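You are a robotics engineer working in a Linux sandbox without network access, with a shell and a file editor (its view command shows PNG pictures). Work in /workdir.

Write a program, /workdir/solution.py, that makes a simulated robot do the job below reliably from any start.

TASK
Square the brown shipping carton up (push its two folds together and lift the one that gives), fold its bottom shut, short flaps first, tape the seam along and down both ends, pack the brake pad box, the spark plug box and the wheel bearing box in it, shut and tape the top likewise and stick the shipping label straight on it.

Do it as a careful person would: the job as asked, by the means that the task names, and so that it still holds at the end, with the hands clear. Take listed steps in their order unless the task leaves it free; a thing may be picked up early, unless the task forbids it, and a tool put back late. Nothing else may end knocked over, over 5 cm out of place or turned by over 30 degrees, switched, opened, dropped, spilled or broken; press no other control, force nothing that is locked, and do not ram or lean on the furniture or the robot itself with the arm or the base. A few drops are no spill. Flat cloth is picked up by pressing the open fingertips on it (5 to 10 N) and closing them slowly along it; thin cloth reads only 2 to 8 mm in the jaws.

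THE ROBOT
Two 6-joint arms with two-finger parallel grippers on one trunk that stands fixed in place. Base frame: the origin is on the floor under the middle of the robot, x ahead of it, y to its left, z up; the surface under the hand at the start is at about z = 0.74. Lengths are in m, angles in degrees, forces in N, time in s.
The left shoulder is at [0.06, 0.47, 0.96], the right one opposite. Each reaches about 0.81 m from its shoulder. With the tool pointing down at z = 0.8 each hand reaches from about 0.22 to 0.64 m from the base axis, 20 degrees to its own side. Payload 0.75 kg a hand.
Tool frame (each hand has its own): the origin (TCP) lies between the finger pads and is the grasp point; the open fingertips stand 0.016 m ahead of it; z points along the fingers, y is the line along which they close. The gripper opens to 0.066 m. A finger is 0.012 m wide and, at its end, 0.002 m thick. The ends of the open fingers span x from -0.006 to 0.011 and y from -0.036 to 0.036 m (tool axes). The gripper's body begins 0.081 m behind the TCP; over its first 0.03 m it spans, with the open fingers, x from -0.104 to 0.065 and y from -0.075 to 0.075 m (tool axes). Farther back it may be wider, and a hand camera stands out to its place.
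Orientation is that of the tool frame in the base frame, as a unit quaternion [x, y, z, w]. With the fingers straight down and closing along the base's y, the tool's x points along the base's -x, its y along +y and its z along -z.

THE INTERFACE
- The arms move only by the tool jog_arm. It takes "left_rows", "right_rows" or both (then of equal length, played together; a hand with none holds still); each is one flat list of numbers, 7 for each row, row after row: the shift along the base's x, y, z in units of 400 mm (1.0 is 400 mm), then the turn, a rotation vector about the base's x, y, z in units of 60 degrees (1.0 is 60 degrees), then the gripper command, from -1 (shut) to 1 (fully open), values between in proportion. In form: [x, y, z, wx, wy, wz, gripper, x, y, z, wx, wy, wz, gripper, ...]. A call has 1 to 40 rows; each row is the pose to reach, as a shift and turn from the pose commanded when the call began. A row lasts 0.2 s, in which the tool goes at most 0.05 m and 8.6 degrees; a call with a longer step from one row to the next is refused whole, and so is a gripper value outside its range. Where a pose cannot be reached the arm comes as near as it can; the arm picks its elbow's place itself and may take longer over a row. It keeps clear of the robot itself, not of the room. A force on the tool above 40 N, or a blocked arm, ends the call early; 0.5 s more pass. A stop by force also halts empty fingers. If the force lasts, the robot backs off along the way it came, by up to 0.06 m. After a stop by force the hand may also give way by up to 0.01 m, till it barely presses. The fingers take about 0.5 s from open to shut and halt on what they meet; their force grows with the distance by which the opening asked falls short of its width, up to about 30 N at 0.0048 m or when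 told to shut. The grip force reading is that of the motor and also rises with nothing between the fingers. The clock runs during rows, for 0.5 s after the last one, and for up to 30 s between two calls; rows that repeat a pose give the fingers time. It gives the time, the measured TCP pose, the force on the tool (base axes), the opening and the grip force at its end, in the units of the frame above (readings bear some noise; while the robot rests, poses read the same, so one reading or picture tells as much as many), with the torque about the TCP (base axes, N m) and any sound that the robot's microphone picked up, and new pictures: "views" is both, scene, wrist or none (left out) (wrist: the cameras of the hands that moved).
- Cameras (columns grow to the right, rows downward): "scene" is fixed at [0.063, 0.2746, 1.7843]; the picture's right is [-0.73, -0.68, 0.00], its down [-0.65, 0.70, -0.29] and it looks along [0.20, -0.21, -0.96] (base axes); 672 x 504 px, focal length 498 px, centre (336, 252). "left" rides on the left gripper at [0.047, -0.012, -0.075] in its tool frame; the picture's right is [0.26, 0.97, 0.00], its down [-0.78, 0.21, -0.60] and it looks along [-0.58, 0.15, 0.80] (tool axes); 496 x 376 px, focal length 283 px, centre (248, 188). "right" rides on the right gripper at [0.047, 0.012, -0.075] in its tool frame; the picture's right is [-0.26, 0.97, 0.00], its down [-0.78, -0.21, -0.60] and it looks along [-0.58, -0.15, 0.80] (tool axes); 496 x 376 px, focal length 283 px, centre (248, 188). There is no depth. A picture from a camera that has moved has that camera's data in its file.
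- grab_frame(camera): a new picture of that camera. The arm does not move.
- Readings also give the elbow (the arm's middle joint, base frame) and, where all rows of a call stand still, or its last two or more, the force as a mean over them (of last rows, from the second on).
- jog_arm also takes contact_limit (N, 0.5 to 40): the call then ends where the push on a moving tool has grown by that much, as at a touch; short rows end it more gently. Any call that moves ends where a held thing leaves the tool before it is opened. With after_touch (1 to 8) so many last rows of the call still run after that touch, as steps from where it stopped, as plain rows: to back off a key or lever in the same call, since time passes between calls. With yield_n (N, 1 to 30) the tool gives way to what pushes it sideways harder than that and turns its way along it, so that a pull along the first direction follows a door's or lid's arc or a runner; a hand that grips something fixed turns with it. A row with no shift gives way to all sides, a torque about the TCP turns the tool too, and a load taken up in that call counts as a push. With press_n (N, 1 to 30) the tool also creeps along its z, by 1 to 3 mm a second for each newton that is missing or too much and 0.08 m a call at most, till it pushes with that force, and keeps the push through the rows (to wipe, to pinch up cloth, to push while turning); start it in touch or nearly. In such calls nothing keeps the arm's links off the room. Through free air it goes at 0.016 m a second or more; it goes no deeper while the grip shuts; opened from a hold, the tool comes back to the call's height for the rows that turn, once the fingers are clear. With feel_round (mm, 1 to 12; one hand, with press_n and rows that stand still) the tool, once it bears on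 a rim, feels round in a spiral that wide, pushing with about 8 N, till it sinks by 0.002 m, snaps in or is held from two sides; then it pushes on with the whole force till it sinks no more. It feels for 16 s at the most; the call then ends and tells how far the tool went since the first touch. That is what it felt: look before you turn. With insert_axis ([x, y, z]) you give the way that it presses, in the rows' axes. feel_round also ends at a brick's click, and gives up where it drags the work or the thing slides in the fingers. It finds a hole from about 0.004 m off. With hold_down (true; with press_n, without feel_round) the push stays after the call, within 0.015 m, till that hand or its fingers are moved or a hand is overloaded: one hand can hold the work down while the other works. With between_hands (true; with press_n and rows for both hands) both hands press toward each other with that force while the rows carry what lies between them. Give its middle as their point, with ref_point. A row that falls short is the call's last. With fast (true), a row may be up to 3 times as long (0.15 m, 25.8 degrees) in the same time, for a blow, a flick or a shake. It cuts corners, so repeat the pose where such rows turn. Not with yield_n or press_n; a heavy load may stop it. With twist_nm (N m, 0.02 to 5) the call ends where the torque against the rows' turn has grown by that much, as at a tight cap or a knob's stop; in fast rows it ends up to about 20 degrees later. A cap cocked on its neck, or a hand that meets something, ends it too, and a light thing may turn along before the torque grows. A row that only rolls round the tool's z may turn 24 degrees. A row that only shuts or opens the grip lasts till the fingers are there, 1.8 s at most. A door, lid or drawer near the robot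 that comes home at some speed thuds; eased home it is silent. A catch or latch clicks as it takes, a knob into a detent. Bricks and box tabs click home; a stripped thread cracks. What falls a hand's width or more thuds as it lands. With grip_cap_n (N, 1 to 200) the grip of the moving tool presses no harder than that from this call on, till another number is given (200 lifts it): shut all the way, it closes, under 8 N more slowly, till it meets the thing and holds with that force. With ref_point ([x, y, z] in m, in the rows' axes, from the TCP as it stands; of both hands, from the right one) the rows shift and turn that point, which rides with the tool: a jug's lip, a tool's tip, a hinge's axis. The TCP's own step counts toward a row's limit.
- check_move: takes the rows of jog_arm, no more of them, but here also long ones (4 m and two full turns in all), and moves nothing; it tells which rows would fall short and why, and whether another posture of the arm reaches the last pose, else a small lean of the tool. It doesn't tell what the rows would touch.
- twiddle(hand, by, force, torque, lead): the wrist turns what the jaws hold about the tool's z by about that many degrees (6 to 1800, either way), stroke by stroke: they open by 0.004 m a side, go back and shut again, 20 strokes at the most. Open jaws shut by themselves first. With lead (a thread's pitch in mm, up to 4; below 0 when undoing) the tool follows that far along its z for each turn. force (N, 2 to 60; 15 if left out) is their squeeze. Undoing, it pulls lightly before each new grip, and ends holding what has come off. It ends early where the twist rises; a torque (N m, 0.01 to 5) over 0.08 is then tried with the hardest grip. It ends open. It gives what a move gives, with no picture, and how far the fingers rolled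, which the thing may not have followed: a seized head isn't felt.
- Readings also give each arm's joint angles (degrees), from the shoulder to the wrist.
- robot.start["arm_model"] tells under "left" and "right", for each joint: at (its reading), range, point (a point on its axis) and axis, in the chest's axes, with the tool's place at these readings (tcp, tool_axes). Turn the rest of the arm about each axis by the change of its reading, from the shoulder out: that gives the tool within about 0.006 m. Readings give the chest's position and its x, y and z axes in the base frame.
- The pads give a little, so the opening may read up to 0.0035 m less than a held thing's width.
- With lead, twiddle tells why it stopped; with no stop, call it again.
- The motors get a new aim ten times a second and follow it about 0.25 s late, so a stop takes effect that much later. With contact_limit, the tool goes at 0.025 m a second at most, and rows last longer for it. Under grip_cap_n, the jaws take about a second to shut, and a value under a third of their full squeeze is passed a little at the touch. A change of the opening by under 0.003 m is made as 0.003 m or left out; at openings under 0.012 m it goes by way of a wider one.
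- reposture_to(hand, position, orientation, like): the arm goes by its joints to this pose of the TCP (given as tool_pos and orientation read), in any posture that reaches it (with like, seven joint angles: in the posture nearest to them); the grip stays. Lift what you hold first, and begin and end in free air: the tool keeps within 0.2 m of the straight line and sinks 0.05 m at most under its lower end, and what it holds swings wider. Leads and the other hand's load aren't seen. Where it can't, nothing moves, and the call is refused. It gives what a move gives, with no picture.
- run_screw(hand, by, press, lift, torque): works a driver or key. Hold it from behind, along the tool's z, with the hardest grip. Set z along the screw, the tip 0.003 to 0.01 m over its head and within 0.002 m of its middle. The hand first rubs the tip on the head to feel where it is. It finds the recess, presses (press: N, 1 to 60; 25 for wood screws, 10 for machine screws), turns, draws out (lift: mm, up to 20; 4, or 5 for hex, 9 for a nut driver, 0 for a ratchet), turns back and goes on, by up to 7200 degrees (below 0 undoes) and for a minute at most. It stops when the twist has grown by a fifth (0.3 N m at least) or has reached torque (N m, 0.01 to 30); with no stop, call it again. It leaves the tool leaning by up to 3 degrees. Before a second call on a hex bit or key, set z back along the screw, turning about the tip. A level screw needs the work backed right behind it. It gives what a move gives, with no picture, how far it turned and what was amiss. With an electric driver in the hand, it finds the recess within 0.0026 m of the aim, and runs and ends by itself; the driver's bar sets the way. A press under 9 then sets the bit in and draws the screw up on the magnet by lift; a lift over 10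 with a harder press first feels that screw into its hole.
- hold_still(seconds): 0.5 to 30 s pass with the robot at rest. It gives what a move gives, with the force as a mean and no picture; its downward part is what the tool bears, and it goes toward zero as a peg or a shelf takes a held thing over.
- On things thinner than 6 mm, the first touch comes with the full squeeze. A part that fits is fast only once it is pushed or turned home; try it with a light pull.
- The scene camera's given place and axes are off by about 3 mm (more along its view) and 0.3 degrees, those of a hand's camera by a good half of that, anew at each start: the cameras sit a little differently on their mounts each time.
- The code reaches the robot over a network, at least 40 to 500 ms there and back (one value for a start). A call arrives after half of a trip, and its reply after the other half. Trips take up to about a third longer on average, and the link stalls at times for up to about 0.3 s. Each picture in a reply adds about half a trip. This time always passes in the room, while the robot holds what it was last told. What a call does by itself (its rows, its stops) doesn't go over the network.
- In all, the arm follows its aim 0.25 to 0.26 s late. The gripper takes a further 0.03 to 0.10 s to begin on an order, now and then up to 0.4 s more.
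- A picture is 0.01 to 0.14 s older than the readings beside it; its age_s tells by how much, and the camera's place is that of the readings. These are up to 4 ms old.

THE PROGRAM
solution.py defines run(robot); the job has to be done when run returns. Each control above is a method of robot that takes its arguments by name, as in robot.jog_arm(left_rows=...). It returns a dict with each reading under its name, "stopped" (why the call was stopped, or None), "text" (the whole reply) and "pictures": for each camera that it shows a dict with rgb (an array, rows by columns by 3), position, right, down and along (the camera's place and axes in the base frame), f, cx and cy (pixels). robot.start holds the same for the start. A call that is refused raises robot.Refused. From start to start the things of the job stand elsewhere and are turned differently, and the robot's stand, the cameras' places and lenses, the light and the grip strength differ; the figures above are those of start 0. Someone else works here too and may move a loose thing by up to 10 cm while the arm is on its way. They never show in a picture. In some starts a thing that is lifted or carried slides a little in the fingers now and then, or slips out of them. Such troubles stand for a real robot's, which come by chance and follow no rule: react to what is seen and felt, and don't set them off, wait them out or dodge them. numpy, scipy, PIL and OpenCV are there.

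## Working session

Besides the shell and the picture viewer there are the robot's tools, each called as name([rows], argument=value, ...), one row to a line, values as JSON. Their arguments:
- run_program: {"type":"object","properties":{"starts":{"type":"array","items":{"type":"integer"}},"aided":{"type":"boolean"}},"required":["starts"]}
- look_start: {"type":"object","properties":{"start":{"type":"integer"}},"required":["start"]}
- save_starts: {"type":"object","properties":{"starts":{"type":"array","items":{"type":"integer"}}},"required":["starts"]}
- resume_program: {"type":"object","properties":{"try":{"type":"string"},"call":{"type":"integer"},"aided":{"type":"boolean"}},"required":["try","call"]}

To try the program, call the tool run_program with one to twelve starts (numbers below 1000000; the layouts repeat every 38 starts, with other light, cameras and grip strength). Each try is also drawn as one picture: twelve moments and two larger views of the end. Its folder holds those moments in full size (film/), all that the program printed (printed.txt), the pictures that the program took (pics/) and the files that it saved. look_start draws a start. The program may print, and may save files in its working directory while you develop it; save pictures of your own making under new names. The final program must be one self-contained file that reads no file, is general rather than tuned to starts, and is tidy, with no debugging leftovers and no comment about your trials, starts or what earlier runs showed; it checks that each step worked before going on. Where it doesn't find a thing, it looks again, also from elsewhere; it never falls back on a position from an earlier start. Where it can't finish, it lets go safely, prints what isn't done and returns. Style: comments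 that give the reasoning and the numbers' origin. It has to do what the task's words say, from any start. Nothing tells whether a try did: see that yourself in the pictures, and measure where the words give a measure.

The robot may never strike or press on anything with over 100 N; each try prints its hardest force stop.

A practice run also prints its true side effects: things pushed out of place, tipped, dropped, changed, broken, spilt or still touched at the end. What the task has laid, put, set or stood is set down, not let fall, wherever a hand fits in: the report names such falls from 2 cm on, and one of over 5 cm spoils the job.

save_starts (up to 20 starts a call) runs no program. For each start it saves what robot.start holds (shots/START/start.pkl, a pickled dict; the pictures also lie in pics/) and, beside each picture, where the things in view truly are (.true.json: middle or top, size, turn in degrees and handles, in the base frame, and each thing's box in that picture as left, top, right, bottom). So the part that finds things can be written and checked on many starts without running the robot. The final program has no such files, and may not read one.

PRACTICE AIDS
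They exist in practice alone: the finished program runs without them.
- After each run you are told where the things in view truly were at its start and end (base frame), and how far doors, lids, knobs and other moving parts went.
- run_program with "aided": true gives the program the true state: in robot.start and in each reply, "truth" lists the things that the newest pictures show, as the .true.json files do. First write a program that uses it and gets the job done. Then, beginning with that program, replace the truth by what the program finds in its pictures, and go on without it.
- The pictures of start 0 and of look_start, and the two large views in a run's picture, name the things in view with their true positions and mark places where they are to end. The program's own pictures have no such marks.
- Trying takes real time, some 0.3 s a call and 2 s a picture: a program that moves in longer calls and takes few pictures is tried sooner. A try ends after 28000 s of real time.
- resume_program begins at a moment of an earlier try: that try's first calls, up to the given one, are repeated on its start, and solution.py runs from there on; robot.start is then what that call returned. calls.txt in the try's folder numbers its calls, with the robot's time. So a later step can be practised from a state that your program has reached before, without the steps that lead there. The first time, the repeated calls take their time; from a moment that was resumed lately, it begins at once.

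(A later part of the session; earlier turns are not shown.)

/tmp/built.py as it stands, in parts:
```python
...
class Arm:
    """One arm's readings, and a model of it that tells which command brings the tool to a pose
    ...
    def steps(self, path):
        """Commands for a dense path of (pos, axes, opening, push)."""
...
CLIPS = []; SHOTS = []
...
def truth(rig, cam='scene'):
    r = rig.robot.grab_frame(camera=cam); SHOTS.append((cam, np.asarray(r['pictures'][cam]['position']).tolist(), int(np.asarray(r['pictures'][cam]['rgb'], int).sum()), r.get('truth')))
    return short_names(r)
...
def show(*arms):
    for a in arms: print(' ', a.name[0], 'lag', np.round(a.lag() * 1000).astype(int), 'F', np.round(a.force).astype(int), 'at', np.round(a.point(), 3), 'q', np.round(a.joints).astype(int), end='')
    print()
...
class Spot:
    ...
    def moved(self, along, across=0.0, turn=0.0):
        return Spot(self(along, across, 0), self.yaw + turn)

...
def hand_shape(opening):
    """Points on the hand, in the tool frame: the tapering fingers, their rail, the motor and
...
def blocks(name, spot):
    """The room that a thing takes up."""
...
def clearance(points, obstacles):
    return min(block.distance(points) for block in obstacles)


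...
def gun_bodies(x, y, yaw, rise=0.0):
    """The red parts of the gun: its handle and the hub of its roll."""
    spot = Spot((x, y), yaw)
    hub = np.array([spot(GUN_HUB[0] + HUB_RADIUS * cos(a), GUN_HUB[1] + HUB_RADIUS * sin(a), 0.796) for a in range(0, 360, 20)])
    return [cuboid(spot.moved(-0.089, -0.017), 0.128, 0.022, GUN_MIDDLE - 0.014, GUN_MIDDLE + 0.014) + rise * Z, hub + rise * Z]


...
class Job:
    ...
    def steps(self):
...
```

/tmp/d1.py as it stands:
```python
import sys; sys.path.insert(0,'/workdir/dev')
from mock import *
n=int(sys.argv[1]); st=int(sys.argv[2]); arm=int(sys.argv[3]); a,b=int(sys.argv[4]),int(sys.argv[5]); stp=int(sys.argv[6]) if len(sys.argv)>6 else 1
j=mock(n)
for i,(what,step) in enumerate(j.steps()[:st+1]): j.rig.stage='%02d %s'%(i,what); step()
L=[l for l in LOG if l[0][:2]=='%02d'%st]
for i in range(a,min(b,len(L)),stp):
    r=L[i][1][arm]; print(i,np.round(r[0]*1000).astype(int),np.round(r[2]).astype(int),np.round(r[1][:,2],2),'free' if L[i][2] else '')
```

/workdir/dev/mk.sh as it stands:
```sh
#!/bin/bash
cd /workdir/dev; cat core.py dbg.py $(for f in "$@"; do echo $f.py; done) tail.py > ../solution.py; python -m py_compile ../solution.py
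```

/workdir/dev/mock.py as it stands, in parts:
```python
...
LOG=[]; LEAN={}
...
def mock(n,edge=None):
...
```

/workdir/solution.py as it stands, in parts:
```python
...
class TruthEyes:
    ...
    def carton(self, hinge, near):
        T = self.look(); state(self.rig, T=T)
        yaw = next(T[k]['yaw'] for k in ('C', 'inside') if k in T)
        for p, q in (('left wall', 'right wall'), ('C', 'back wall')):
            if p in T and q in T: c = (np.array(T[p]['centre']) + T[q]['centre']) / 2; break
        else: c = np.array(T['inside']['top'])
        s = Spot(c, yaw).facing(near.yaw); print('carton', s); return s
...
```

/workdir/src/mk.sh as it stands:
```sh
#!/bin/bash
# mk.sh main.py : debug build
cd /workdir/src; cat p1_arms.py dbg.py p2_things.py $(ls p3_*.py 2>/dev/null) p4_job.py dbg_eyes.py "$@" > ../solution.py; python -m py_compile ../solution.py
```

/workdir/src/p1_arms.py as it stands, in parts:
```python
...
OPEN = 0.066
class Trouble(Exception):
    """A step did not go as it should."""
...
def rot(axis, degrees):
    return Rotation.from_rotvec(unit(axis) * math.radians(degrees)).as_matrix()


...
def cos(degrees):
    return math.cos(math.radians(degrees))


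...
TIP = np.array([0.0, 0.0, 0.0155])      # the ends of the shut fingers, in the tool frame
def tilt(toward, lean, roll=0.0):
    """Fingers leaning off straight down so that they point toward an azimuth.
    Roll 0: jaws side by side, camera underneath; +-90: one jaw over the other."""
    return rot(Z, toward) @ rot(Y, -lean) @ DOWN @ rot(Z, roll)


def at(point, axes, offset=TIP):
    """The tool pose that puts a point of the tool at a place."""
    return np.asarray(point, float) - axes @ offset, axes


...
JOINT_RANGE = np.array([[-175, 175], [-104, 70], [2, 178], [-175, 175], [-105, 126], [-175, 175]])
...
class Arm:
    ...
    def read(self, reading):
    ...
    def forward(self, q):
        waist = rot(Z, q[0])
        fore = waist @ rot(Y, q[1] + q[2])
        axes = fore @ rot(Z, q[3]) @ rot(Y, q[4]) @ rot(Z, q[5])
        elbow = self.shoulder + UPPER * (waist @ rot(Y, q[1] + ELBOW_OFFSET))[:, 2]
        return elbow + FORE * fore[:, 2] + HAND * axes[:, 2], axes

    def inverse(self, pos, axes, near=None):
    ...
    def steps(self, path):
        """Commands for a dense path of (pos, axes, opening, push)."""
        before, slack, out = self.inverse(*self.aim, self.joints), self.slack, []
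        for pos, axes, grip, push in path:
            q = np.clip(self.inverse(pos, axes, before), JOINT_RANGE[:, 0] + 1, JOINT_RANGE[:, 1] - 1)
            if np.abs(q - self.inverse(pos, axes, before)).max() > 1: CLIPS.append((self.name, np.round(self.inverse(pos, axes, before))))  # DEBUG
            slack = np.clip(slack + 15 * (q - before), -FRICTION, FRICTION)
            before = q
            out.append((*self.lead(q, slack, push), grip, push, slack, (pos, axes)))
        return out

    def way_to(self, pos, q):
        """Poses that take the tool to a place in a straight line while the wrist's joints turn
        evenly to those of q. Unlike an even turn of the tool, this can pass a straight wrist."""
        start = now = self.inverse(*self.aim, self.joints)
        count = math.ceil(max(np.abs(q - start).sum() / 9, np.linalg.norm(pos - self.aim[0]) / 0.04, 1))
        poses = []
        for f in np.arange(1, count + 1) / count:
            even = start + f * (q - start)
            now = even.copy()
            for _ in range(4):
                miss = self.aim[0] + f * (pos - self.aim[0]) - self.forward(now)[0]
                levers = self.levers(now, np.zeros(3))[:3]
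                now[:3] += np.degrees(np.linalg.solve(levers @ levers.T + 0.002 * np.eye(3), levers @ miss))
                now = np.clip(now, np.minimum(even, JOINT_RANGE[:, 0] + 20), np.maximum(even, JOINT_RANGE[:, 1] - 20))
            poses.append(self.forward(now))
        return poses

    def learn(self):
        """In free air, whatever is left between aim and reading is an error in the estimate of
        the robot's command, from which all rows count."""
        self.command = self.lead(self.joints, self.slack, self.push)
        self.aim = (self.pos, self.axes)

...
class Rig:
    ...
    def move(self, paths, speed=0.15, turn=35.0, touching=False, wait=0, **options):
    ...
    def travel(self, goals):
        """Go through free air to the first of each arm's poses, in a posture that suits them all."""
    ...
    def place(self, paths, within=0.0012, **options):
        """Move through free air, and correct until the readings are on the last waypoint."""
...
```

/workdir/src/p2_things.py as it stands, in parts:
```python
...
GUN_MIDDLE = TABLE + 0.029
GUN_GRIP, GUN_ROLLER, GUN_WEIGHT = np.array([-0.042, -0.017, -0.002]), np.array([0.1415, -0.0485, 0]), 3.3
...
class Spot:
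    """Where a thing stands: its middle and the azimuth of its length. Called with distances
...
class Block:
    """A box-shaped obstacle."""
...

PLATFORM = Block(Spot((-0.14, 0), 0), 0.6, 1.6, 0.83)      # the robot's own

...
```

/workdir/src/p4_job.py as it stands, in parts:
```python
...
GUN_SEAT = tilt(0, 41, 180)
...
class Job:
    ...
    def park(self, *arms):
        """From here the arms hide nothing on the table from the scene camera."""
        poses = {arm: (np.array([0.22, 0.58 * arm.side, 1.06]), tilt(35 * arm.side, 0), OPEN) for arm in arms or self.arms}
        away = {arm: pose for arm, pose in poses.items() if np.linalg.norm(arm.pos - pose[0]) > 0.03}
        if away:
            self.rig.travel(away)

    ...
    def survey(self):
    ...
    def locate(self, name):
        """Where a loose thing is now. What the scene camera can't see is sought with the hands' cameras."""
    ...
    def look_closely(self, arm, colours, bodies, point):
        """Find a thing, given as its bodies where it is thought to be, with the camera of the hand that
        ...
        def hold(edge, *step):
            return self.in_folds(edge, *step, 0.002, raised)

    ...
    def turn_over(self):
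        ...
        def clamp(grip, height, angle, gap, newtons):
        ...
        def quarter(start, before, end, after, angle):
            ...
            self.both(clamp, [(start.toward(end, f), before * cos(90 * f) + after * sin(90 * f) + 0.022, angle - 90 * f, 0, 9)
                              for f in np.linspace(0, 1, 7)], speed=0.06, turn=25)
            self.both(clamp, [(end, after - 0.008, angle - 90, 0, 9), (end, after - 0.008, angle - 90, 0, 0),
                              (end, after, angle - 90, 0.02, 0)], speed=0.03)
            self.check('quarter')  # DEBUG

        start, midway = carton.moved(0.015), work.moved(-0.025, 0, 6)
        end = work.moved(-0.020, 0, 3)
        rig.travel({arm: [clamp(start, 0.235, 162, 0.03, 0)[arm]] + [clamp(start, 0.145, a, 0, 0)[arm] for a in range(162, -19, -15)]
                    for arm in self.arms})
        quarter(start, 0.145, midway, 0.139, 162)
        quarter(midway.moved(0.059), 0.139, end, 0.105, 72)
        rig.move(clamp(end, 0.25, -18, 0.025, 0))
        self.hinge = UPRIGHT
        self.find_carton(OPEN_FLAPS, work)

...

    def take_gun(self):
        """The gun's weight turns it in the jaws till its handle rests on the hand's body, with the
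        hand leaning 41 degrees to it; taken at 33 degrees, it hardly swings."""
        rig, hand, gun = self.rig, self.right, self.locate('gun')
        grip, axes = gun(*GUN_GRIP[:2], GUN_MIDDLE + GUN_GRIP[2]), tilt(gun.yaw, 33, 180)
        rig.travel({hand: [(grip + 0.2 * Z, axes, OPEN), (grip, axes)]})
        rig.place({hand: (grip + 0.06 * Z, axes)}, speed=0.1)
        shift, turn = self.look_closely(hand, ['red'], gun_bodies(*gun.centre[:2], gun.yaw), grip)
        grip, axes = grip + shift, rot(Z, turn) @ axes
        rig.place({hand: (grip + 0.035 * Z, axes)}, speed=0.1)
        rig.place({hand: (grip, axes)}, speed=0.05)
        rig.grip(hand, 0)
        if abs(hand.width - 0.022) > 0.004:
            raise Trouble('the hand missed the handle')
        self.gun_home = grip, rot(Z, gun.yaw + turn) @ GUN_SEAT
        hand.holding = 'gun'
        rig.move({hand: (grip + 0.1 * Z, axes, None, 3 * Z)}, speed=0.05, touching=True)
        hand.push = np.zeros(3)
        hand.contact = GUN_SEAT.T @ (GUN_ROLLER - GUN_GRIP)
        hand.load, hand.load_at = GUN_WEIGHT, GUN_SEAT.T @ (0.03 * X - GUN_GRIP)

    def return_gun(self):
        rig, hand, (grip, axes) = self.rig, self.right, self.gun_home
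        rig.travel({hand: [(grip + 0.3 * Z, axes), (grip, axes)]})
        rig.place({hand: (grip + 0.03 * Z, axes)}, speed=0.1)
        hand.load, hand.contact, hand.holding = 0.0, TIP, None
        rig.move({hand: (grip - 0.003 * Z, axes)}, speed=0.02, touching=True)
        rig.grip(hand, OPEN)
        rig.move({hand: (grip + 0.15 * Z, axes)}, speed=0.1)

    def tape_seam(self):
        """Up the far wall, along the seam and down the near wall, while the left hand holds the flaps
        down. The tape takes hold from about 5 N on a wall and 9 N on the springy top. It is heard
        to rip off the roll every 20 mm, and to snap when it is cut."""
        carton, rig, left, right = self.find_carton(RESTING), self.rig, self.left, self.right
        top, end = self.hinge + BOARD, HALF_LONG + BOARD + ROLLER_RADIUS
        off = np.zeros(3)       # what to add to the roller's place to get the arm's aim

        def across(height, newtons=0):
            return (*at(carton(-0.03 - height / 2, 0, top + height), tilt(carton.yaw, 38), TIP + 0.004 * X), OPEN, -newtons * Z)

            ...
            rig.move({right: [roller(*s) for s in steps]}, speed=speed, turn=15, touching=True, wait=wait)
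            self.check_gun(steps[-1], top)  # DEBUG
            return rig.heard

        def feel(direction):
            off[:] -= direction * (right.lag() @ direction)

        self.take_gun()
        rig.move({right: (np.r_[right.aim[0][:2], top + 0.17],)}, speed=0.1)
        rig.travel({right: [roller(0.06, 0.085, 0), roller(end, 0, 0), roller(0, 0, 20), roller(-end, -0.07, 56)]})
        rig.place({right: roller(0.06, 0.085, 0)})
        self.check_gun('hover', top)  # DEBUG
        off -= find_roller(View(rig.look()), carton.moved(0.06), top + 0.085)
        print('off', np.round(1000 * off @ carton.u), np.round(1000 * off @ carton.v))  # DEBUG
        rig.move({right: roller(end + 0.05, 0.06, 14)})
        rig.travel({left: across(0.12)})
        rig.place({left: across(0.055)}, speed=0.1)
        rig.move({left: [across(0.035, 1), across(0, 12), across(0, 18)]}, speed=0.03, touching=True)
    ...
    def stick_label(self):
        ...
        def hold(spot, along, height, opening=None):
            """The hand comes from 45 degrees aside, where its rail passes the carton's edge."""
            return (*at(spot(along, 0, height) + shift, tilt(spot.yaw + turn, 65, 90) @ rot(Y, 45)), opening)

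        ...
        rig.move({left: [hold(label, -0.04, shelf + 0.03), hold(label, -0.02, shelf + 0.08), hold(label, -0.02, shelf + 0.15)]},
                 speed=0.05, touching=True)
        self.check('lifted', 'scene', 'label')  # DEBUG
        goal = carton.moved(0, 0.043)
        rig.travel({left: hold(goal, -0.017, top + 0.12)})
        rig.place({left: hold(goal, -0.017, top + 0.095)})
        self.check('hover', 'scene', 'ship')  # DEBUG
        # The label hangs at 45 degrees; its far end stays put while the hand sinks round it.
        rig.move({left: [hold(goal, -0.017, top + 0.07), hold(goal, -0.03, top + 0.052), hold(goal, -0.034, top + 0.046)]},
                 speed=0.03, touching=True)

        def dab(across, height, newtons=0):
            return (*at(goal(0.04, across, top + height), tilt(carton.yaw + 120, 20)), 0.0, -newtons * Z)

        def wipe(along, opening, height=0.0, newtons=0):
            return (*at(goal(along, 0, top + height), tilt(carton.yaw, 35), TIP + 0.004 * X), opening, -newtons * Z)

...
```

```bash
cd /workdir; python - <<'E'
p='src/p1_arms.py'; s=open(p).read()
s=s.replace('''            q = np.clip(self.inverse(pos, axes, before), JOINT_RANGE[:, 0] + 1, JOINT_RANGE[:, 1] - 1)
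            if np.abs(q - self.inverse(pos, axes, before)).max() > 1: CLIPS.append((self.name, np.round(self.inverse(pos, axes, before))))  # DEBUG
''','''            q = self.inverse(pos, axes, before)
            excess = q - np.clip(q, *(JOINT_RANGE + [3, -3]).T)
            if excess.any():        # the wrist's two rolling joints can partly stand in for each other
                CLIPS.append((self.name, np.round(q)))  # DEBUG
                q[[5, 3]] += excess[[3, 5]] * cos(q[4])
                q = self.shift_to(pos, np.clip(q, *(JOINT_RANGE + [3, -3]).T))
''')
s=s.replace('''    def way_to(self, pos, q):''','''    def shift_to(self, pos, q):
        """Bring the tool to a place by the shoulder and elbow alone, keeping off their ends."""
        now = q.copy()
        for _ in range(4):
            levers = self.levers(now, np.zeros(3))[:3]
            now[:3] += np.degrees(np.linalg.solve(levers @ levers.T + 0.002 * np.eye(3), levers @ (pos - self.forward(now)[0])))
            now = np.clip(now, np.minimum(q, JOINT_RANGE[:, 0] + 20), np.maximum(q, JOINT_RANGE[:, 1] - 20))
        return now

    def way_to(self, pos, q):''')
a=s.index("        start = now = self.inverse(*self.aim, self.joints)"); b=s.index("    def learn(self):")
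s=s[:a]+'''        start = self.inverse(*self.aim, self.joints)
        count = math.ceil(max(np.abs(q - start).sum() / 9, np.linalg.norm(pos - self.aim[0]) / 0.04, 1))
        return [self.forward(self.shift_to(self.aim[0] + f * (pos - self.aim[0]), start + f * (q - start)))
                for f in np.arange(1, count + 1) / count]

'''+s[b:]
open(p,'w').write(s)
p='src/p2_things.py'; s=open(p).read()
s=s.replace("PLATFORM = Block(Spot((-0.14, 0), 0), 0.6, 1.6, 0.83)      # the robot's own","# The robot's own platform ends at x = 0.16 and z = 0.83, and the robot keeps its hands 21 mm off it.\nPLATFORM = Block(Spot((-0.119, 0), 0), 0.6, 1.6, 0.845)")
open(p,'w').write(s)
p='src/p4_job.py'; s=open(p).read()
a=s.index("    def take_gun(self):"); b=s.index("    def tape_seam(self):")
s=s[:a]+'''    def take_gun(self):
        """The gun's weight turns it in the jaws till its handle rests on the hand's body, with the
        hand leaning 41 degrees to it; taken at 33 degrees, it hardly swings. The wrist is all but
        straight here, so the hand goes by its joints as far as it can."""
        rig, hand, gun = self.rig, self.right, self.locate('gun')
        grip, axes = gun(*GUN_GRIP[:2], GUN_MIDDLE + GUN_GRIP[2]), tilt(gun.yaw, 33, 180)

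        def above(*heights):
            return {hand: [(grip + height * Z, axes) for height in heights]}

        rig.travel(above(0.18, 0.06, 0.04, 0.02, 0))
        rig.travel(above(0.06, 0.04, 0.02, 0))
        shift, turn = self.look_closely(hand, ['red'], gun_bodies(*gun.centre[:2], gun.yaw), grip)
        grip, axes = grip + shift, rot(Z, turn) @ axes
        rig.place(above(0.04), speed=0.1)
        rig.place(above(0), speed=0.05)
        rig.grip(hand, 0)
        show(hand); print('width', hand.width)  # DEBUG
        if abs(hand.width - 0.022) > 0.004:
            raise Trouble('the hand missed the handle')
        self.gun_home = grip, rot(Z, gun.yaw + turn) @ GUN_SEAT
        hand.holding = 'gun'
        rig.move({hand: (grip + 0.06 * Z, axes, None, 3 * Z)}, speed=0.05, touching=True)
        hand.push = np.zeros(3)
        hand.contact = GUN_SEAT.T @ (GUN_ROLLER - GUN_GRIP)
        hand.load, hand.load_at = GUN_WEIGHT, GUN_SEAT.T @ (0.03 * X - GUN_GRIP)
        rig.travel({hand: (grip + 0.3 * Z, axes)})

    def return_gun(self):
        rig, hand, (grip, axes) = self.rig, self.right, self.gun_home
        for heights in ((0.3, 0.06, 0.04, 0.02, 0), (0.06, 0.04, 0.02, 0)):
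            rig.travel({hand: [(grip + height * Z, axes) for height in heights]})
        rig.place({hand: (grip + 0.03 * Z, axes)}, speed=0.1)
        hand.load, hand.contact, hand.holding = 0.0, TIP, None
        rig.move({hand: (grip - 0.003 * Z, axes)}, speed=0.02, touching=True)
        rig.grip(hand, OPEN)
        rig.move({hand: (grip + 0.06 * Z, axes)}, speed=0.1)
        rig.travel({hand: (grip + 0.2 * Z, axes)})

'''+s[b:]
s=s.replace("        rig.move({right: (np.r_[right.aim[0][:2], top + 0.17],)}, speed=0.1)\n","")
s=s.replace("hold(goal, -0.034, top + 0.046)]","hold(goal, -0.032, top + 0.049)]")
s=s.replace('''        def dab(across, height, newtons=0):
            return (*at(goal(0.04, across, top + height), tilt(carton.yaw + 120, 20)), 0.0, -newtons * Z)''','''        def dab(across, height, newtons=0):
            return (*at(goal(0.04, across, top + height), tilt(carton.yaw + 120, 20 - 220 * across)), 0.0, -newtons * Z)''')
open(p,'w').write(s)
E
cd dev; (python mock.py $(seq 0 2 37) > /tmp/m0 2>&1 & python mock.py $(seq 1 2 37) > /tmp/m1 2>&1; wait); cat /tmp/m0 /tmp/m1 | sort -n | sed 's/ | 13the label on[^|]*carton -0.00[0-9]@[0-9]*//g; s/ | 13the label on[^|]*carton 0.00[0-9]@[0-9]*//g; s/01r:9@1.06 02r:9@1.06 //' | cut -c1-330
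```

```text
0 | 967 | ['slide', 'box spa[50.  0.]', 'box whe[ 0. 50.]'] | r:3@1.04 08l:7@0.98
1 | 945 | ['box bra[ 0. 50.]', 'box spa[50.  0.]'] | 08l:7@0.98 | 04e the bottom/681 R room 0 j3@629, plat 0.016@635 | 05 carton over/232 L near -0.000 label@94 | 12tape the top/687 R room 0 j3@635, plat 0.016@641
2 | 914 | ['slide'] | 00r:2@0.88 08l:7@0.98
3 | 906 | ['slide'] | r:1@1.06 08l:7@0.98 | 07rake pad box/115 L near 0.006 label@35
4 | 905 | ['box spa[43. 25.]'] | 08l:7@0.98 | 05 carton over/229 L near -0.005 label@138
5 | 888 | [] | 08l:7@0.98
6 | 922 | ['slide'] | 08l:7@0.98
7 | 878 | [] | 08l:7@0.98 | 04e the bottom/630 R room -16 j5@90 | 05 carton over/232 R room 1 j5@0 | 07rake pad box/108 L near 0.004 label@34 | 12tape the top/634 R room -16 j5@94
8 | 914 | ['slide', 'box spa[  0. -50.]'] | 08l:7@0.98
9 | 899 | ['slide'] | 08l:7@0.98
10 | 941 | ['box spa[50.  0.]'] | 08l:7@0.98 | 04e the bottom/713 R room -5 j5@652, plat 0.019@658 | 05 carton over/232 L near -0.000 label@94 | 08ark plug box/237 L plat 0.029@64 | 12tape the top/719 R room -5 j5@658, plat 0.019@664
11 | 884 | [] | 08l:7@0.98
12 | 877 | [] | 08l:7@0.98
13 | 922 | ['slide', 'box spa[-25.   0.]'] | 08l:7@0.98
14 | 898 | [] | 08l:7@0.98
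15 | 906 | ['slide'] | r:4@1.04 08l:7@0.98 | 04e the bottom/626 R plat 0.020@591 | 12tape the top/632 R plat 0.020@597
16 | 894 | ['slide'] | 08l:7@0.98
17 | 903 | ['slide'] | 00r:3@0.89 08l:7@0.98
18 | 881 | [] | 08l:4@0.98 | 04e the bottom/626 R plat 0.017@591 | 12tape the top/632 R plat 0.017@597
19 | 895 | ['slide'] | 01r:18@1.06 02r:13@1.02 04r:5@1.18 08l:13@0.98 10r:8@0.98 13r:6@0.95 | 00he carton up/315 L near 0.002 spark@154 | 00he carton up/315 R near 0.002 wheel@152 | 05 carton over/235 R room 1 j5@92
20 | 861 | ['box spa[50.  0.]'] | 08l:7@0.98 | 05 carton over/221 L near 0.001 label@83
21 | 920 | ['box bra[ 0. 25.]', 'box spa[50.  0.]'] | 08l:7@0.98 | 04e the bottom/626 R plat 0.017@591 | 08ark plug box/231 L plat 0.029@62 | 12tape the top/632 R plat 0.017@597
22 | 904 | ['slide'] | 08l:7@0.98 | 07rake pad box/118 L near 0.005 label@35
23 | 887 | [] | 08l:7@0.98
24 | 941 | ['slide', 'box spa[22. 13.]'] | 00l:4@0.79 08l:7@0.98 | 04e the bottom/667 R near 0.002 wheel@631 | 05 carton over/226 L near -0.000 label@88
25 | 864 | ['slide'] | 08l:7@0.98 13l:6@1.02
26 | 884 | [] | 08l:7@0.98
27 | 909 | [] | 08l:7@0.98 | 04e the bottom/705 R room -5 j5@646 | 05 carton over/232 L near 0.003 label@94 | 12tape the top/710 R room -5 j5@651
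28 | 880 | [] | 08l:7@0.98
29 | 896 | ['slide'] | 08l:7@0.98
30 | 930 | ['slide', 'box bra[-43.  25.]'] | 08l:7@0.98 | 04e the bottom/655 R room -132 j5@98 | 12tape the top/660 R room -132 j5@102
31 | 892 | ['slide'] | 08l:7@0.98
32 | 911 | ['slide'] | 08l:7@0.98 | 00he carton up/308 R near 0.006 wheel@152
33 | 876 | [] | 08l:7@0.98 | 00he carton up/241 L near 0.002 spark@77
34 | 873 | [] | 08l:7@0.98
35 | 903 | ['slide'] | 08l:7@0.98 13l:16@0.96 | 00he carton up/308 L near -0.004 brake@154
36 | 900 | ['slide'] | 08l:7@0.98
37 | 901 | ['slide'] | 08l:7@0.98
```

```bash
cd /workdir/dev; cat > /tmp/d3.py <<'E'
import sys; sys.path.insert(0,'/workdir/dev')
from mock import *
def go(n,st,arm,name):
    j=mock(n)
    for i,(what,step) in enumerate(j.steps()[:st+1]): j.rig.stage='%02d %s'%(i,what); step()
    L=[l for l in LOG if l[0][:2]=='%02d'%st]; last=-9
    for i,l in enumerate(L):
        r=l[1][arm]; hs=hand_shape(r[3]); H=r[0]+hs@r[1].T; B=blocks(name,l[3][0][name]) if name in l[3][0] else None
        if B and clearance(H,B)<0.008 and i-last>5:
            d=[clearance(h[None],B) for h in H]; k=int(np.argmin(d)); last=i
            print(n,i,'tcp',np.round(r[0]*1000).astype(int),'z',np.round(r[1][:,2],2),'tool pt',np.round(hs[k]*1000).astype(int),'at',np.round(H[k]*1000).astype(int),round(d[k],3),l[3][0][name])
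for a in sys.argv[1:]:
    n,st,arm,name=a.split(','); go(int(n),int(st),int(arm),{'l':'label','r':'brake pad box','y':'spark plug box','b':'wheel bearing box'}[name])
E
python /tmp/d3.py 35,0,0,r 19,0,0,y 19,0,1,b 33,0,0,y 24,4,1,b 20,5,0,l > /tmp/o1 & python /tmp/d3.py 4,5,0,l 1,5,0,l 24,5,0,l; wait; cat /tmp/o1
```

```text
4 91 tcp [408 116 888] z [-0.31 -0.93 -0.22] tool pt [-104   21 -135] at [457 263 815] -0.0 (0.4930,0.2550,0.0)
4 97 tcp [401  97 888] z [-0.31 -0.93 -0.22] tool pt [-104   21 -135] at [450 244 815] -0.0 (0.4930,0.2550,0.0)
4 137 tcp [385 127 879] z [-0.12 -0.99  0.03] tool pt [ -25   75 -106] at [437 225 807] 0.006 (0.4930,0.2550,0.0)
4 143 tcp [409 100 879] z [-0.12 -0.99  0.03] tool pt [ -25   75 -106] at [460 199 807] 0.0 (0.4930,0.2550,0.0)
1 94 tcp [408 116 888] z [-0.31 -0.93 -0.22] tool pt [-104   21 -135] at [457 263 815] -0.0 (0.4430,0.3050,0.0)
1 100 tcp [401  97 888] z [-0.31 -0.93 -0.22] tool pt [-104   21 -135] at [450 244 815] 0.001 (0.4430,0.3050,0.0)
24 88 tcp [408 116 888] z [-0.31 -0.93 -0.22] tool pt [-104   21 -135] at [457 263 815] -0.0 (0.4360,0.3170,26.0)
35 149 tcp [345 167 778] z [ 0.05 -0.37 -0.93] tool pt [-13  48 -13] at [352 217 772] 0.007 (0.3930,0.2450,-7.0)
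35 155 tcp [345 165 762] z [ 0.05 -0.37 -0.93] tool pt [-16  54 -27] at [354 227 767] -0.003 (0.3930,0.2450,-7.0)
35 169 tcp [347 149 766] z [ 0.05 -0.42 -0.91] tool pt [-20  60 -41] at [358 222 777] 0.007 (0.3930,0.2450,-7.0)
19 153 tcp [433 154 765] z [-0.03 -0.37 -0.93] tool pt [ 20  54 -27] at [419 215 769] 0.005 (0.4320,0.2370,8.0)
19 150 tcp [ 398 -243  774] z [ 0.03  0.31 -0.95] tool pt [ 16 -48 -13] at [ 378 -291  771] 0.008 (0.3520,-0.3040,-72.0)
19 156 tcp [ 399 -241  764] z [ 0.03  0.31 -0.95] tool pt [ 16 -48 -13] at [ 378 -288  761] 0.003 (0.3520,-0.3040,-72.0)
33 76 tcp [434 320 765] z [ 0.   -0.37 -0.93] tool pt [ 20  54 -27] at [415 380 769] 0.005 (0.3850,0.3790,-132.0)
24 114 tcp [ 368 -476  767] z [ 0.52  0.15 -0.84] tool pt [-13 -33 -13] at [ 342 -449  770] 0.007 (0.3060,-0.4430,-63.0)
24 631 tcp [ 368 -476  764] z [ 0.63  0.18 -0.75] tool pt [-13 -33 -13] at [ 342 -449  765] 0.002 (0.3060,-0.4430,-63.0)
20 83 tcp [408 116 888] z [-0.31 -0.93 -0.22] tool pt [-104  -21 -105] at [486 220 816] 0.001 (0.5250,0.2640,23.0)
20 89 tcp [401  97 888] z [-0.31 -0.93 -0.22] tool pt [-104  -21 -135] at [488 229 823] 0.008 (0.5250,0.2640,23.0)
```

```bash
cd /workdir; python - <<'E'
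p='src/p4_job.py'; s=open(p).read()
s=s.replace("[clamp(start, 0.145, a, 0, 0)[arm] for a","[clamp(start, 0.158, a, 0, 0)[arm] for a")
s=s.replace("quarter(start, 0.145, midway, 0.139, 162)","quarter(start, 0.158, midway, 0.139, 162)")
s=s.replace("quarter(midway.moved(0.059), 0.139, end, 0.105, 72)","quarter(midway.moved(0.072), 0.157, end, 0.105, 72)")
s=s.replace("self.gun_home = grip, rot(Z, gun.yaw + turn) @ GUN_SEAT","self.gun_home = np.maximum(grip, [0.362, -1, 0]), rot(Z, gun.yaw + turn) @ GUN_SEAT      # nearer, the hand meets the platform")
open(p,'w').write(s)
E
cat > /tmp/main.py <<'E'

@guarded
def run(robot):
    j = Job(robot); rig = j.rig
    j.survey(); j.carton = j.work; T0 = truth(rig).get('red tape gun')
    j.take_gun(); show(j.right)
    axes = np.c_[-Z, j.carton.u, -j.carton.v] @ rot(Z, 20) @ GUN_SEAT
    rig.travel({j.right: at(j.carton(-0.136, 0, 1.0), axes, j.right.contact)}); show(j.right)
    j.check_gun('hover', 1.0)
    j.return_gun(); show(j.right)
    j.park(); j.locate('gun')
E
src/mk.sh /tmp/main.py; cd dev; (python mock.py 1 4 & python mock.py 18 19; wait) | cut -c1-400
```

```text
18 | 881 | [] | 01r:9@1.06 02r:9@1.06 08l:4@0.98 | 04e the bottom/627 R plat 0.024@102 | 12tape the top/633 R plat 0.024@106 | 13the label on/336 L carton 0.002@127 | 13the label on/336 R carton -0.006@219
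1 | 945 | ['box bra[ 0. 50.]', 'box spa[50.  0.]'] | 01r:9@1.06 02r:9@1.06 08l:7@0.98 | 04e the bottom/682 R room -1 j3@629, plat 0.023@116 | 12tape the top/688 R room -1 j3@635, plat 0.023@120 | 13the label on/334 L carton 0.002@125 | 13the label on/334 R carton -0.006@217
19 | 895 | ['slide'] | 01r:18@1.06 02r:13@1.02 04r:5@1.18 08l:13@0.98 10r:8@0.98 13r:6@0.95 | 00he carton up/315 L near 0.002 spark@154 | 00he carton up/315 R near 0.002 wheel@152 | 05 carton over/235 R room 1 j5@92 | 13the label on/337 L carton 0.002@127 | 13the label on/337 R carton -0.006@220
4 | 905 | ['box spa[43. 25.]'] | 01r:9@1.06 02r:9@1.06 08l:7@0.98 | 05 carton over/229 L near 0.004 label@137 | 13the label on/329 L carton 0.002@120 | 13the label on/329 R carton -0.006@212
```

run_program(starts=[7,1,30,20,25], aided=true)

```text
start 7: the program ran to its end; ended at 26 s after 8 calls; force stops 0; side effects: none; picture: runs/073_start7/film.png
truly, at the start (base frame, m): brown shipping carton middle [0.458, 0.055, 0.742], turned -90.0 degrees; brake pad box middle [0.442, 0.303, 0.755], turned 40.0 degrees; brown shipping carton inside top [0.413, 0.055, 0.828], turned -90.0 degrees; spark plug box middle [0.332, 0.224, 0.752], turned 38.0 degrees; wheel bearing box middle [0.323, -0.34, 0.752], turned -84.0 degrees; shipping label middle [0.543, 0.305, 0.815], turned -90.0 degrees; brown shipping carton back bottom flap middle [0.364, -0.115, 0.752], turned to 0.0 degrees (shut 90.0, open 0.0); brown shipping carton back wall middle [0.458, -0.115, 0.752], turned to 178.0 degrees (shut 90.0, open 0.0); brown shipping carton front bottom flap middle [0.364, 0.055, 0.742], turned to 0.0 degrees (shut 90.0, open 0.0); brown shipping carton left bottom flap middle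 [0.368, 0.09, 0.749], turned to 0.0 degrees (shut 90.0, open 0.0); brown shipping carton left wall middle [0.458, 0.09, 0.749], turned to 2.0 degrees (shut 90.0, open 0.0); brown shipping carton back top flap middle [0.552, -0.115, 0.752], turned to 0.0 degrees (shut 90.0, open 0.0); label feeder middle [0.569, 0.305, 0.777], turned -90.0 degrees; brown shipping carton left top flap middle [0.548, 0.09, 0.749], turned to 0.0 degrees (shut 90.0, open 0.0); brown shipping carton front top flap middle [0.552, 0.055, 0.742], turned to 0.0 degrees (shut 90.0, open 0.0); red tape gun middle [0.482, -0.381, 0.769], turned 10.0 degrees
truly, at the end (base frame, m): brown shipping carton middle [0.458, 0.055, 0.742], turned -90.0 degrees; brake pad box middle [0.442, 0.303, 0.755], turned 40.0 degrees; brown shipping carton inside top [0.413, 0.055, 0.828], turned -90.0 degrees; spark plug box middle [0.332, 0.224, 0.752], turned 38.0 degrees; wheel bearing box middle [0.323, -0.34, 0.752], turned -84.0 degrees; shipping label middle [0.543, 0.305, 0.815], turned -90.0 degrees; red tape gun middle [0.482, -0.381, 0.769], turned 10.0 degrees; brown shipping carton right wall middle [0.458, -0.15, 0.745], turned to 2.0 degrees (shut 90.0, open 0.0); brown shipping carton right bottom flap middle [0.368, -0.15, 0.745], turned to -0.0 degrees (shut 90.0, open 0.0); brown shipping carton right top flap middle [0.548, -0.15, 0.745], turned to -0.0 degrees (shut 90.0, open 0.0); brown shipping carton back wall middle [0.458, -0.115, 0.752], turned to 178.0 degrees (shut 90.0, open 0.0); brown shipping carton back bottom flap middle [0.364, -0.115, 0.752], turned to 0.0 degrees (shut 90.0, open 0.0); brown shipping carton back top flap middle [0.552, -0.115, 0.752], turned to 0.0 degrees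 (shut 90.0, open 0.0)
truly, parts that move: brown shipping carton back bottom flap turns from 90 (shut) to 0 (open) degrees: 0 at the start, 0 to 0 on the way, 0 at the end; brown shipping carton back wall turns from 90 (shut) to 0 (open) degrees: 178 at the start, 178 to 178 on the way, 178 at the end; brown shipping carton front bottom flap turns from 90 (shut) to 0 (open) degrees: 0 at the start, 0 to 0 on the way, 0 at the end; brown shipping carton left bottom flap turns from 90 (shut) to 0 (open) degrees: 0 at the start, 0 to 0 on the way, 0 at the end; brown shipping carton left wall turns from 90 (shut) to 0 (open) degrees: 2 at the start, 2 to 2 on the way, 2 at the end; brown shipping carton back top flap turns from 90 (shut) to 0 (open) degrees: 0 at the start, 0 to 0 on the way, 0 at the end; brown shipping carton left top flap turns from 90 (shut) to 0 (open) degrees: 0 at the start, 0 to 0 on the way, 0 at the end; brown shipping carton front top flap turns from 90 (shut) to 0 (open) degrees: 0 at the start, 0 to 0 on the way, 0 at the end

start 1: the program ran to its end; ended at 129 s after 38 calls; force stops 0; side effects: none; picture: runs/073_start1/film.png
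truly, at the start (base frame, m): brown shipping carton middle [0.358, 0.055, 0.742], turned -90.0 degrees; brake pad box middle [0.321, 0.306, 0.755], turned 114.0 degrees; brown shipping carton inside top [0.313, 0.055, 0.828], turned -90.0 degrees; spark plug box middle [0.223, 0.28, 0.752], turned -94.0 degrees; wheel bearing box middle [0.223, -0.34, 0.752], turned -84.0 degrees; shipping label middle [0.443, 0.305, 0.815], turned -90.0 degrees; brown shipping carton back wall middle [0.358, -0.115, 0.752], turned to 178.0 degrees (shut 90.0, open 0.0); brown shipping carton back bottom flap middle [0.264, -0.115, 0.752], turned to 0.0 degrees (shut 90.0, open 0.0); label feeder middle [0.469, 0.305, 0.777], turned -90.0 degrees; brown shipping carton back top flap middle [0.452, -0.115, 0.752], turned to 0.0 degrees (shut 90.0, open 0.0); brown shipping carton left wall middle [0.358, 0.09, 0.749], turned to 2.0 degrees (shut 90.0, open 0.0); brown shipping carton front bottom flap middle [0.264, 0.055, 0.742], turned to 0.0 degrees (shut 90.0, open 0.0); brown shipping carton front top flap middle [0.452, 0.055, 0.742], turned to 0.0 degrees (shut 90.0, open 0.0); brown shipping carton left bottom flap middle [0.268, 0.09, 0.749], turned to 0.0 degrees (shut 90.0, open 0.0); brown shipping carton left top flap middle [0.448, 0.09, 0.749], turned to 0.0 degrees (shut 90.0, open 0.0); red tape gun middle [0.382, -0.381, 0.769], turned 10.0 degrees
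truly, at the end (base frame, m): brown shipping carton middle [0.358, 0.055, 0.742], turned -90.0 degrees; brake pad box middle [0.321, 0.306, 0.755], turned 114.0 degrees; brown shipping carton inside top [0.313, 0.055, 0.828], turned -90.0 degrees; spark plug box middle [0.223, 0.28, 0.752], turned -94.0 degrees; wheel bearing box middle [0.223, -0.34, 0.752], turned -84.0 degrees; shipping label middle [0.443, 0.305, 0.815], turned -90.0 degrees; red tape gun middle [0.407, -0.381, 0.769], turned 13.0 degrees
truly, parts that move: brown shipping carton back wall turns from 90 (shut) to 0 (open) degrees: 178 at the start, 178 to 178 on the way, 178 at the end; brown shipping carton back bottom flap turns from 90 (shut) to 0 (open) degrees: 0 at the start, 0 to 0 on the way, 0 at the end; brown shipping carton back top flap turns from 90 (shut) to 0 (open) degrees: 0 at the start, 0 to 0 on the way, 0 at the end; brown shipping carton left wall turns from 90 (shut) to 0 (open) degrees: 2 at the start, 2 to 2 on the way, 2 at the end; brown shipping carton front bottom flap turns from 90 (shut) to 0 (open) degrees: 0 at the start, 0 to 0 on the way, 0 at the end; brown shipping carton front top flap turns from 90 (shut) to 0 (open) degrees: 0 at the start, 0 to 0 on the way, 0 at the end; brown shipping carton left bottom flap turns from 90 (shut) to 0 (open) degrees: 0 at the start, 0 to 0 on the way, 0 at the end; brown shipping carton left top flap turns from 90 (shut) to 0 (open) degrees: 0 at the start, 0 to 0 on the way, 0 at the end

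start 30: the program ran to its end; ended at 32 s after 14 calls; force stops 0; side effects: sp gun is still touched; picture: runs/073_start30/film.png
truly, at the start (base frame, m): brake pad box middle [0.472, 0.331, 0.755], turned 81.0 degrees; brown shipping carton inside top [0.418, 0.046, 0.828], turned -102.0 degrees; spark plug box middle [0.361, 0.251, 0.752], turned -162.0 degrees; wheel bearing box middle [0.308, -0.284, 0.752], turned -65.0 degrees; shipping label middle [0.59, 0.329, 0.815], turned -69.0 degrees; brown shipping carton back bottom flap middle [0.335, -0.11, 0.752], turned to 0.0 degrees (shut 90.0, open 0.0); brown shipping carton back wall middle [0.427, -0.129, 0.752], turned to 178.0 degrees (shut 90.0, open 0.0); brown shipping carton front bottom flap middle [0.37, 0.056, 0.742], turned to 0.0 degrees (shut 90.0, open 0.0); brown shipping carton left bottom flap middle [0.381, 0.09, 0.749], turned to 0.0 degrees (shut 90.0, open 0.0); brown shipping carton left wall middle [0.469, 0.072, 0.749], turned to 2.0 degrees (shut 90.0, open 0.0); brown shipping carton back top flap middle [0.519, -0.148, 0.752], turned to 0.0 degrees (shut 90.0, open 0.0); brown shipping carton front top flap middle [0.554, 0.018, 0.742], turned to 0.0 degrees (shut 90.0, open 0.0); brown shipping carton left top flap middle [0.557, 0.053, 0.749], turned to 0.0 degrees (shut 90.0, open 0.0); label feeder middle [0.614, 0.339, 0.777], turned -69.0 degrees; red tape gun middle [0.479, -0.34, 0.769], turned 13.0 degrees; leaflet middle [0.773, -0.117, 0.873], turned -94.0 degrees
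truly, at the end (base frame, m): brake pad box middle [0.472, 0.331, 0.755], turned 81.0 degrees; brown shipping carton inside top [0.418, 0.046, 0.828], turned -102.0 degrees; spark plug box middle [0.361, 0.251, 0.752], turned -162.0 degrees; wheel bearing box middle [0.308, -0.284, 0.752], turned -65.0 degrees; shipping label middle [0.59, 0.329, 0.815], turned -69.0 degrees; red tape gun middle [0.477, -0.33, 0.823], turned 14.0 degrees; brown shipping carton right top flap middle [0.508, -0.182, 0.745], turned to -0.0 degrees (shut 90.0, open 0.0); brown shipping carton right wall middle [0.42, -0.164, 0.745], turned to 2.0 degrees (shut 90.0, open 0.0); brown shipping carton back top flap middle [0.519, -0.148, 0.752], turned to 0.0 degrees (shut 90.0, open 0.0); brown shipping carton back wall middle [0.427, -0.129, 0.752], turned to 178.0 degrees (shut 90.0, open 0.0); brown shipping carton back bottom flap middle [0.335, -0.11, 0.752], turned to 0.0 degrees (shut 90.0, open 0.0); brown shipping carton front top flap middle [0.554, 0.018, 0.742], turned to 0.0 degrees (shut 90.0, open 0.0); leaflet middle [0.773, -0.117, 0.873], turned -94.0 degrees; brown shipping carton front bottom flap middle [0.37, 0.056, 0.742], turned to 0.0 degrees (shut 90.0, open 0.0); brown shipping carton left top flap middle [0.557, 0.053, 0.749], turned to 0.0 degrees (shut 90.0, open 0.0); brown shipping carton left wall middle [0.469, 0.072, 0.749], turned to 2.0 degrees (shut 90.0, open 0.0)
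truly, parts that move: brown shipping carton back bottom flap turns from 90 (shut) to 0 (open) degrees: 0 at the start, 0 to 0 on the way, 0 at the end; brown shipping carton back wall turns from 90 (shut) to 0 (open) degrees: 178 at the start, 178 to 178 on the way, 178 at the end; brown shipping carton front bottom flap turns from 90 (shut) to 0 (open) degrees: 0 at the start, 0 to 0 on the way, 0 at the end; brown shipping carton left bottom flap turns from 90 (shut) to 0 (open) degrees: 0 at the start, 0 to 0 on the way, 0 at the end; brown shipping carton left wall turns from 90 (shut) to 0 (open) degrees: 2 at the start, 2 to 2 on the way, 2 at the end; brown shipping carton back top flap turns from 90 (shut) to 0 (open) degrees: 0 at the start, 0 to 0 on the way, 0 at the end; brown shipping carton front top flap turns from 90 (shut) to 0 (open) degrees: 0 at the start, 0 to 0 on the way, 0 at the end; brown shipping carton left top flap turns from 90 (shut) to 0 (open) degrees: 0 at the start, 0 to 0 on the way, 0 at the end

start 20: the program ran to its end; ended at 57 s after 18 calls; force stops 0; side effects: none; picture: runs/073_start20/film.png
truly, at the start (base frame, m): brown shipping carton middle [0.474, -0.029, 0.742], turned -77.0 degrees; brake pad box middle [0.362, 0.223, 0.755], turned 146.0 degrees; brown shipping carton inside top [0.431, -0.039, 0.828], turned -77.0 degrees; spark plug box middle [0.251, 0.296, 0.752], turned -73.0 degrees; wheel bearing box middle [0.273, -0.246, 0.752], turned -63.0 degrees; shipping label middle [0.525, 0.264, 0.815], turned -67.0 degrees; brown shipping carton left bottom flap middle [0.379, -0.015, 0.749], turned to 0.0 degrees (shut 90.0, open 0.0); brown shipping carton front bottom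 flap middle [0.383, -0.05, 0.742], turned to 0.0 degrees (shut 90.0, open 0.0); brown shipping carton left wall middle [0.467, 0.005, 0.749], turned to 2.0 degrees (shut 90.0, open 0.0); brown shipping carton back bottom flap middle [0.42, -0.216, 0.752], turned to 0.0 degrees (shut 90.0, open 0.0); brown shipping carton back wall middle [0.512, -0.195, 0.752], turned to 178.0 degrees (shut 90.0, open 0.0); brown shipping carton left top flap middle [0.554, 0.025, 0.749], turned to 0.0 degrees (shut 90.0, open 0.0); brown shipping carton front top flap middle [0.566, -0.009, 0.742], turned to 0.0 degrees (shut 90.0, open 0.0); brown shipping carton back top flap middle [0.603, -0.174, 0.752], turned to 0.0 degrees (shut 90.0, open 0.0); label feeder middle [0.549, 0.274, 0.777], turned -67.0 degrees; leaflet middle [0.744, -0.111, 0.873], turned -79.0 degrees
truly, at the end (base frame, m): brown shipping carton middle [0.474, -0.029, 0.742], turned -77.0 degrees; brake pad box middle [0.362, 0.223, 0.755], turned 146.0 degrees; brown shipping carton inside top [0.431, -0.039, 0.828], turned -77.0 degrees; spark plug box middle [0.251, 0.296, 0.752], turned -73.0 degrees; wheel bearing box middle [0.273, -0.246, 0.752], turned -63.0 degrees; shipping label middle [0.525, 0.264, 0.815], turned -67.0 degrees; red tape gun middle [0.434, -0.449, 0.769], turned 13.0 degrees; brown shipping carton right bottom flap middle [0.432, -0.249, 0.745], turned to -0.0 degrees (shut 90.0, open 0.0); brown shipping carton back bottom flap middle [0.42, -0.216, 0.752], turned to 0.0 degrees (shut 90.0, open 0.0); brown shipping carton back wall middle [0.512, -0.195, 0.752], turned to 178.0 degrees (shut 90.0, open 0.0); brown shipping carton back top flap middle [0.603, -0.174, 0.752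], turned to 0.0 degrees (shut 90.0, open 0.0); brown shipping carton front bottom flap middle [0.383, -0.05, 0.742], turned to 0.0 degrees (shut 90.0, open 0.0); brown shipping carton left bottom flap middle [0.379, -0.015, 0.749], turned to 0.0 degrees (shut 90.0, open 0.0)
truly, parts that move: brown shipping carton left bottom flap turns from 90 (shut) to 0 (open) degrees: 0 at the start, 0 to 0 on the way, 0 at the end; brown shipping carton front bottom flap turns from 90 (shut) to 0 (open) degrees: 0 at the start, 0 to 0 on the way, 0 at the end; brown shipping carton left wall turns from 90 (shut) to 0 (open) degrees: 2 at the start, 2 to 2 on the way, 2 at the end; brown shipping carton back bottom flap turns from 90 (shut) to 0 (open) degrees: 0 at the start, 0 to 0 on the way, 0 at the end; brown shipping carton back wall turns from 90 (shut) to 0 (open) degrees: 178 at the start, 178 to 178 on the way, 178 at the end; brown shipping carton left top flap turns from 90 (shut) to 0 (open) degrees: 0 at the start, 0 to 0 on the way, 0 at the end; brown shipping carton front top flap turns from 90 (shut) to 0 (open) degrees: 0 at the start, 0 to 0 on the way, 0 at the end; brown shipping carton back top flap turns from 90 (shut) to 0 (open) degrees: 0 at the start, 0 to 0 on the way, 0 at the end

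start 25: the program ran to its end; ended at 68 s after 25 calls; force stops 0; side effects: none; picture: runs/073_start25/film.png
truly, at the start (base frame, m): brown shipping carton middle [0.42, 0.035, 0.742], turned -98.0 degrees; brake pad box middle [0.332, 0.333, 0.755], turned 6.0 degrees; brown shipping carton inside top [0.375, 0.041, 0.828], turned -98.0 degrees; spark plug box middle [0.4, 0.223, 0.752], turned 23.0 degrees; wheel bearing box middle [0.317, -0.336, 0.752], turned -114.0 degrees; shipping label middle [0.547, 0.285, 0.815], turned -53.0 degrees; brown shipping carton back bottom flap middle [0.304, -0.121, 0.752], turned to 0.0 degrees (shut 90.0, open 0.0); brown shipping carton back wall middle [0.397, -0.133, 0.752], turned to 178.0 degrees (shut 90.0, open 0.0); brown shipping carton back top flap middle [0.49, -0.146, 0.752], turned to 0.0 degrees (shut 90.0, open 0.0); brown shipping carton front bottom flap middle [0.327, 0.047, 0.742], turned to 0.0 degrees (shut 90.0, open 0.0); brown shipping carton left bottom flap middle [0.335, 0.082, 0.749], turned to 0.0 degrees (shut 90.0, open 0.0); brown shipping carton left wall middle [0.424, 0.07, 0.749], turned to 2.0 degrees (shut 90.0, open 0.0); brown shipping carton front top flap middle [0.513, 0.023, 0.742], turned to 0.0 degrees (shut 90.0, open 0.0); brown shipping carton left top flap middle [0.513, 0.058, 0.749], turned to 0.0 degrees (shut 90.0, open 0.0); label feeder middle [0.568, 0.3, 0.777], turned -53.0 degrees
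truly, at the end (base frame, m): brown shipping carton middle [0.42, 0.035, 0.742], turned -98.0 degrees; brake pad box middle [0.332, 0.333, 0.755], turned 6.0 degrees; brown shipping carton inside top [0.375, 0.041, 0.828], turned -98.0 degrees; spark plug box middle [0.4, 0.223, 0.752], turned 23.0 degrees; wheel bearing box middle [0.317, -0.336, 0.752], turned -114.0 degrees; shipping label middle [0.547, 0.285, 0.815], turned -53.0 degrees
truly, parts that move: brown shipping carton back bottom flap turns from 90 (shut) to 0 (open) degrees: 0 at the start, 0 to 0 on the way, 0 at the end; brown shipping carton back wall turns from 90 (shut) to 0 (open) degrees: 178 at the start, 178 to 178 on the way, 178 at the end; brown shipping carton back top flap turns from 90 (shut) to 0 (open) degrees: 0 at the start, 0 to 0 on the way, 0 at the end; brown shipping carton front bottom flap turns from 90 (shut) to 0 (open) degrees: 0 at the start, 0 to 0 on the way, 0 at the end; brown shipping carton left bottom flap turns from 90 (shut) to 0 (open) degrees: 0 at the start, 0 to 0 on the way, 0 at the end; brown shipping carton left wall turns from 90 (shut) to 0 (open) degrees: 2 at the start, 2 to 2 on the way, 2 at the end; brown shipping carton front top flap turns from 90 (shut) to 0 (open) degrees: 0 at the start, 0 to 0 on the way, 0 at the end; brown shipping carton left top flap turns from 90 (shut) to 0 (open) degrees: 0 at the start, 0 to 0 on the way, 0 at the end
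```

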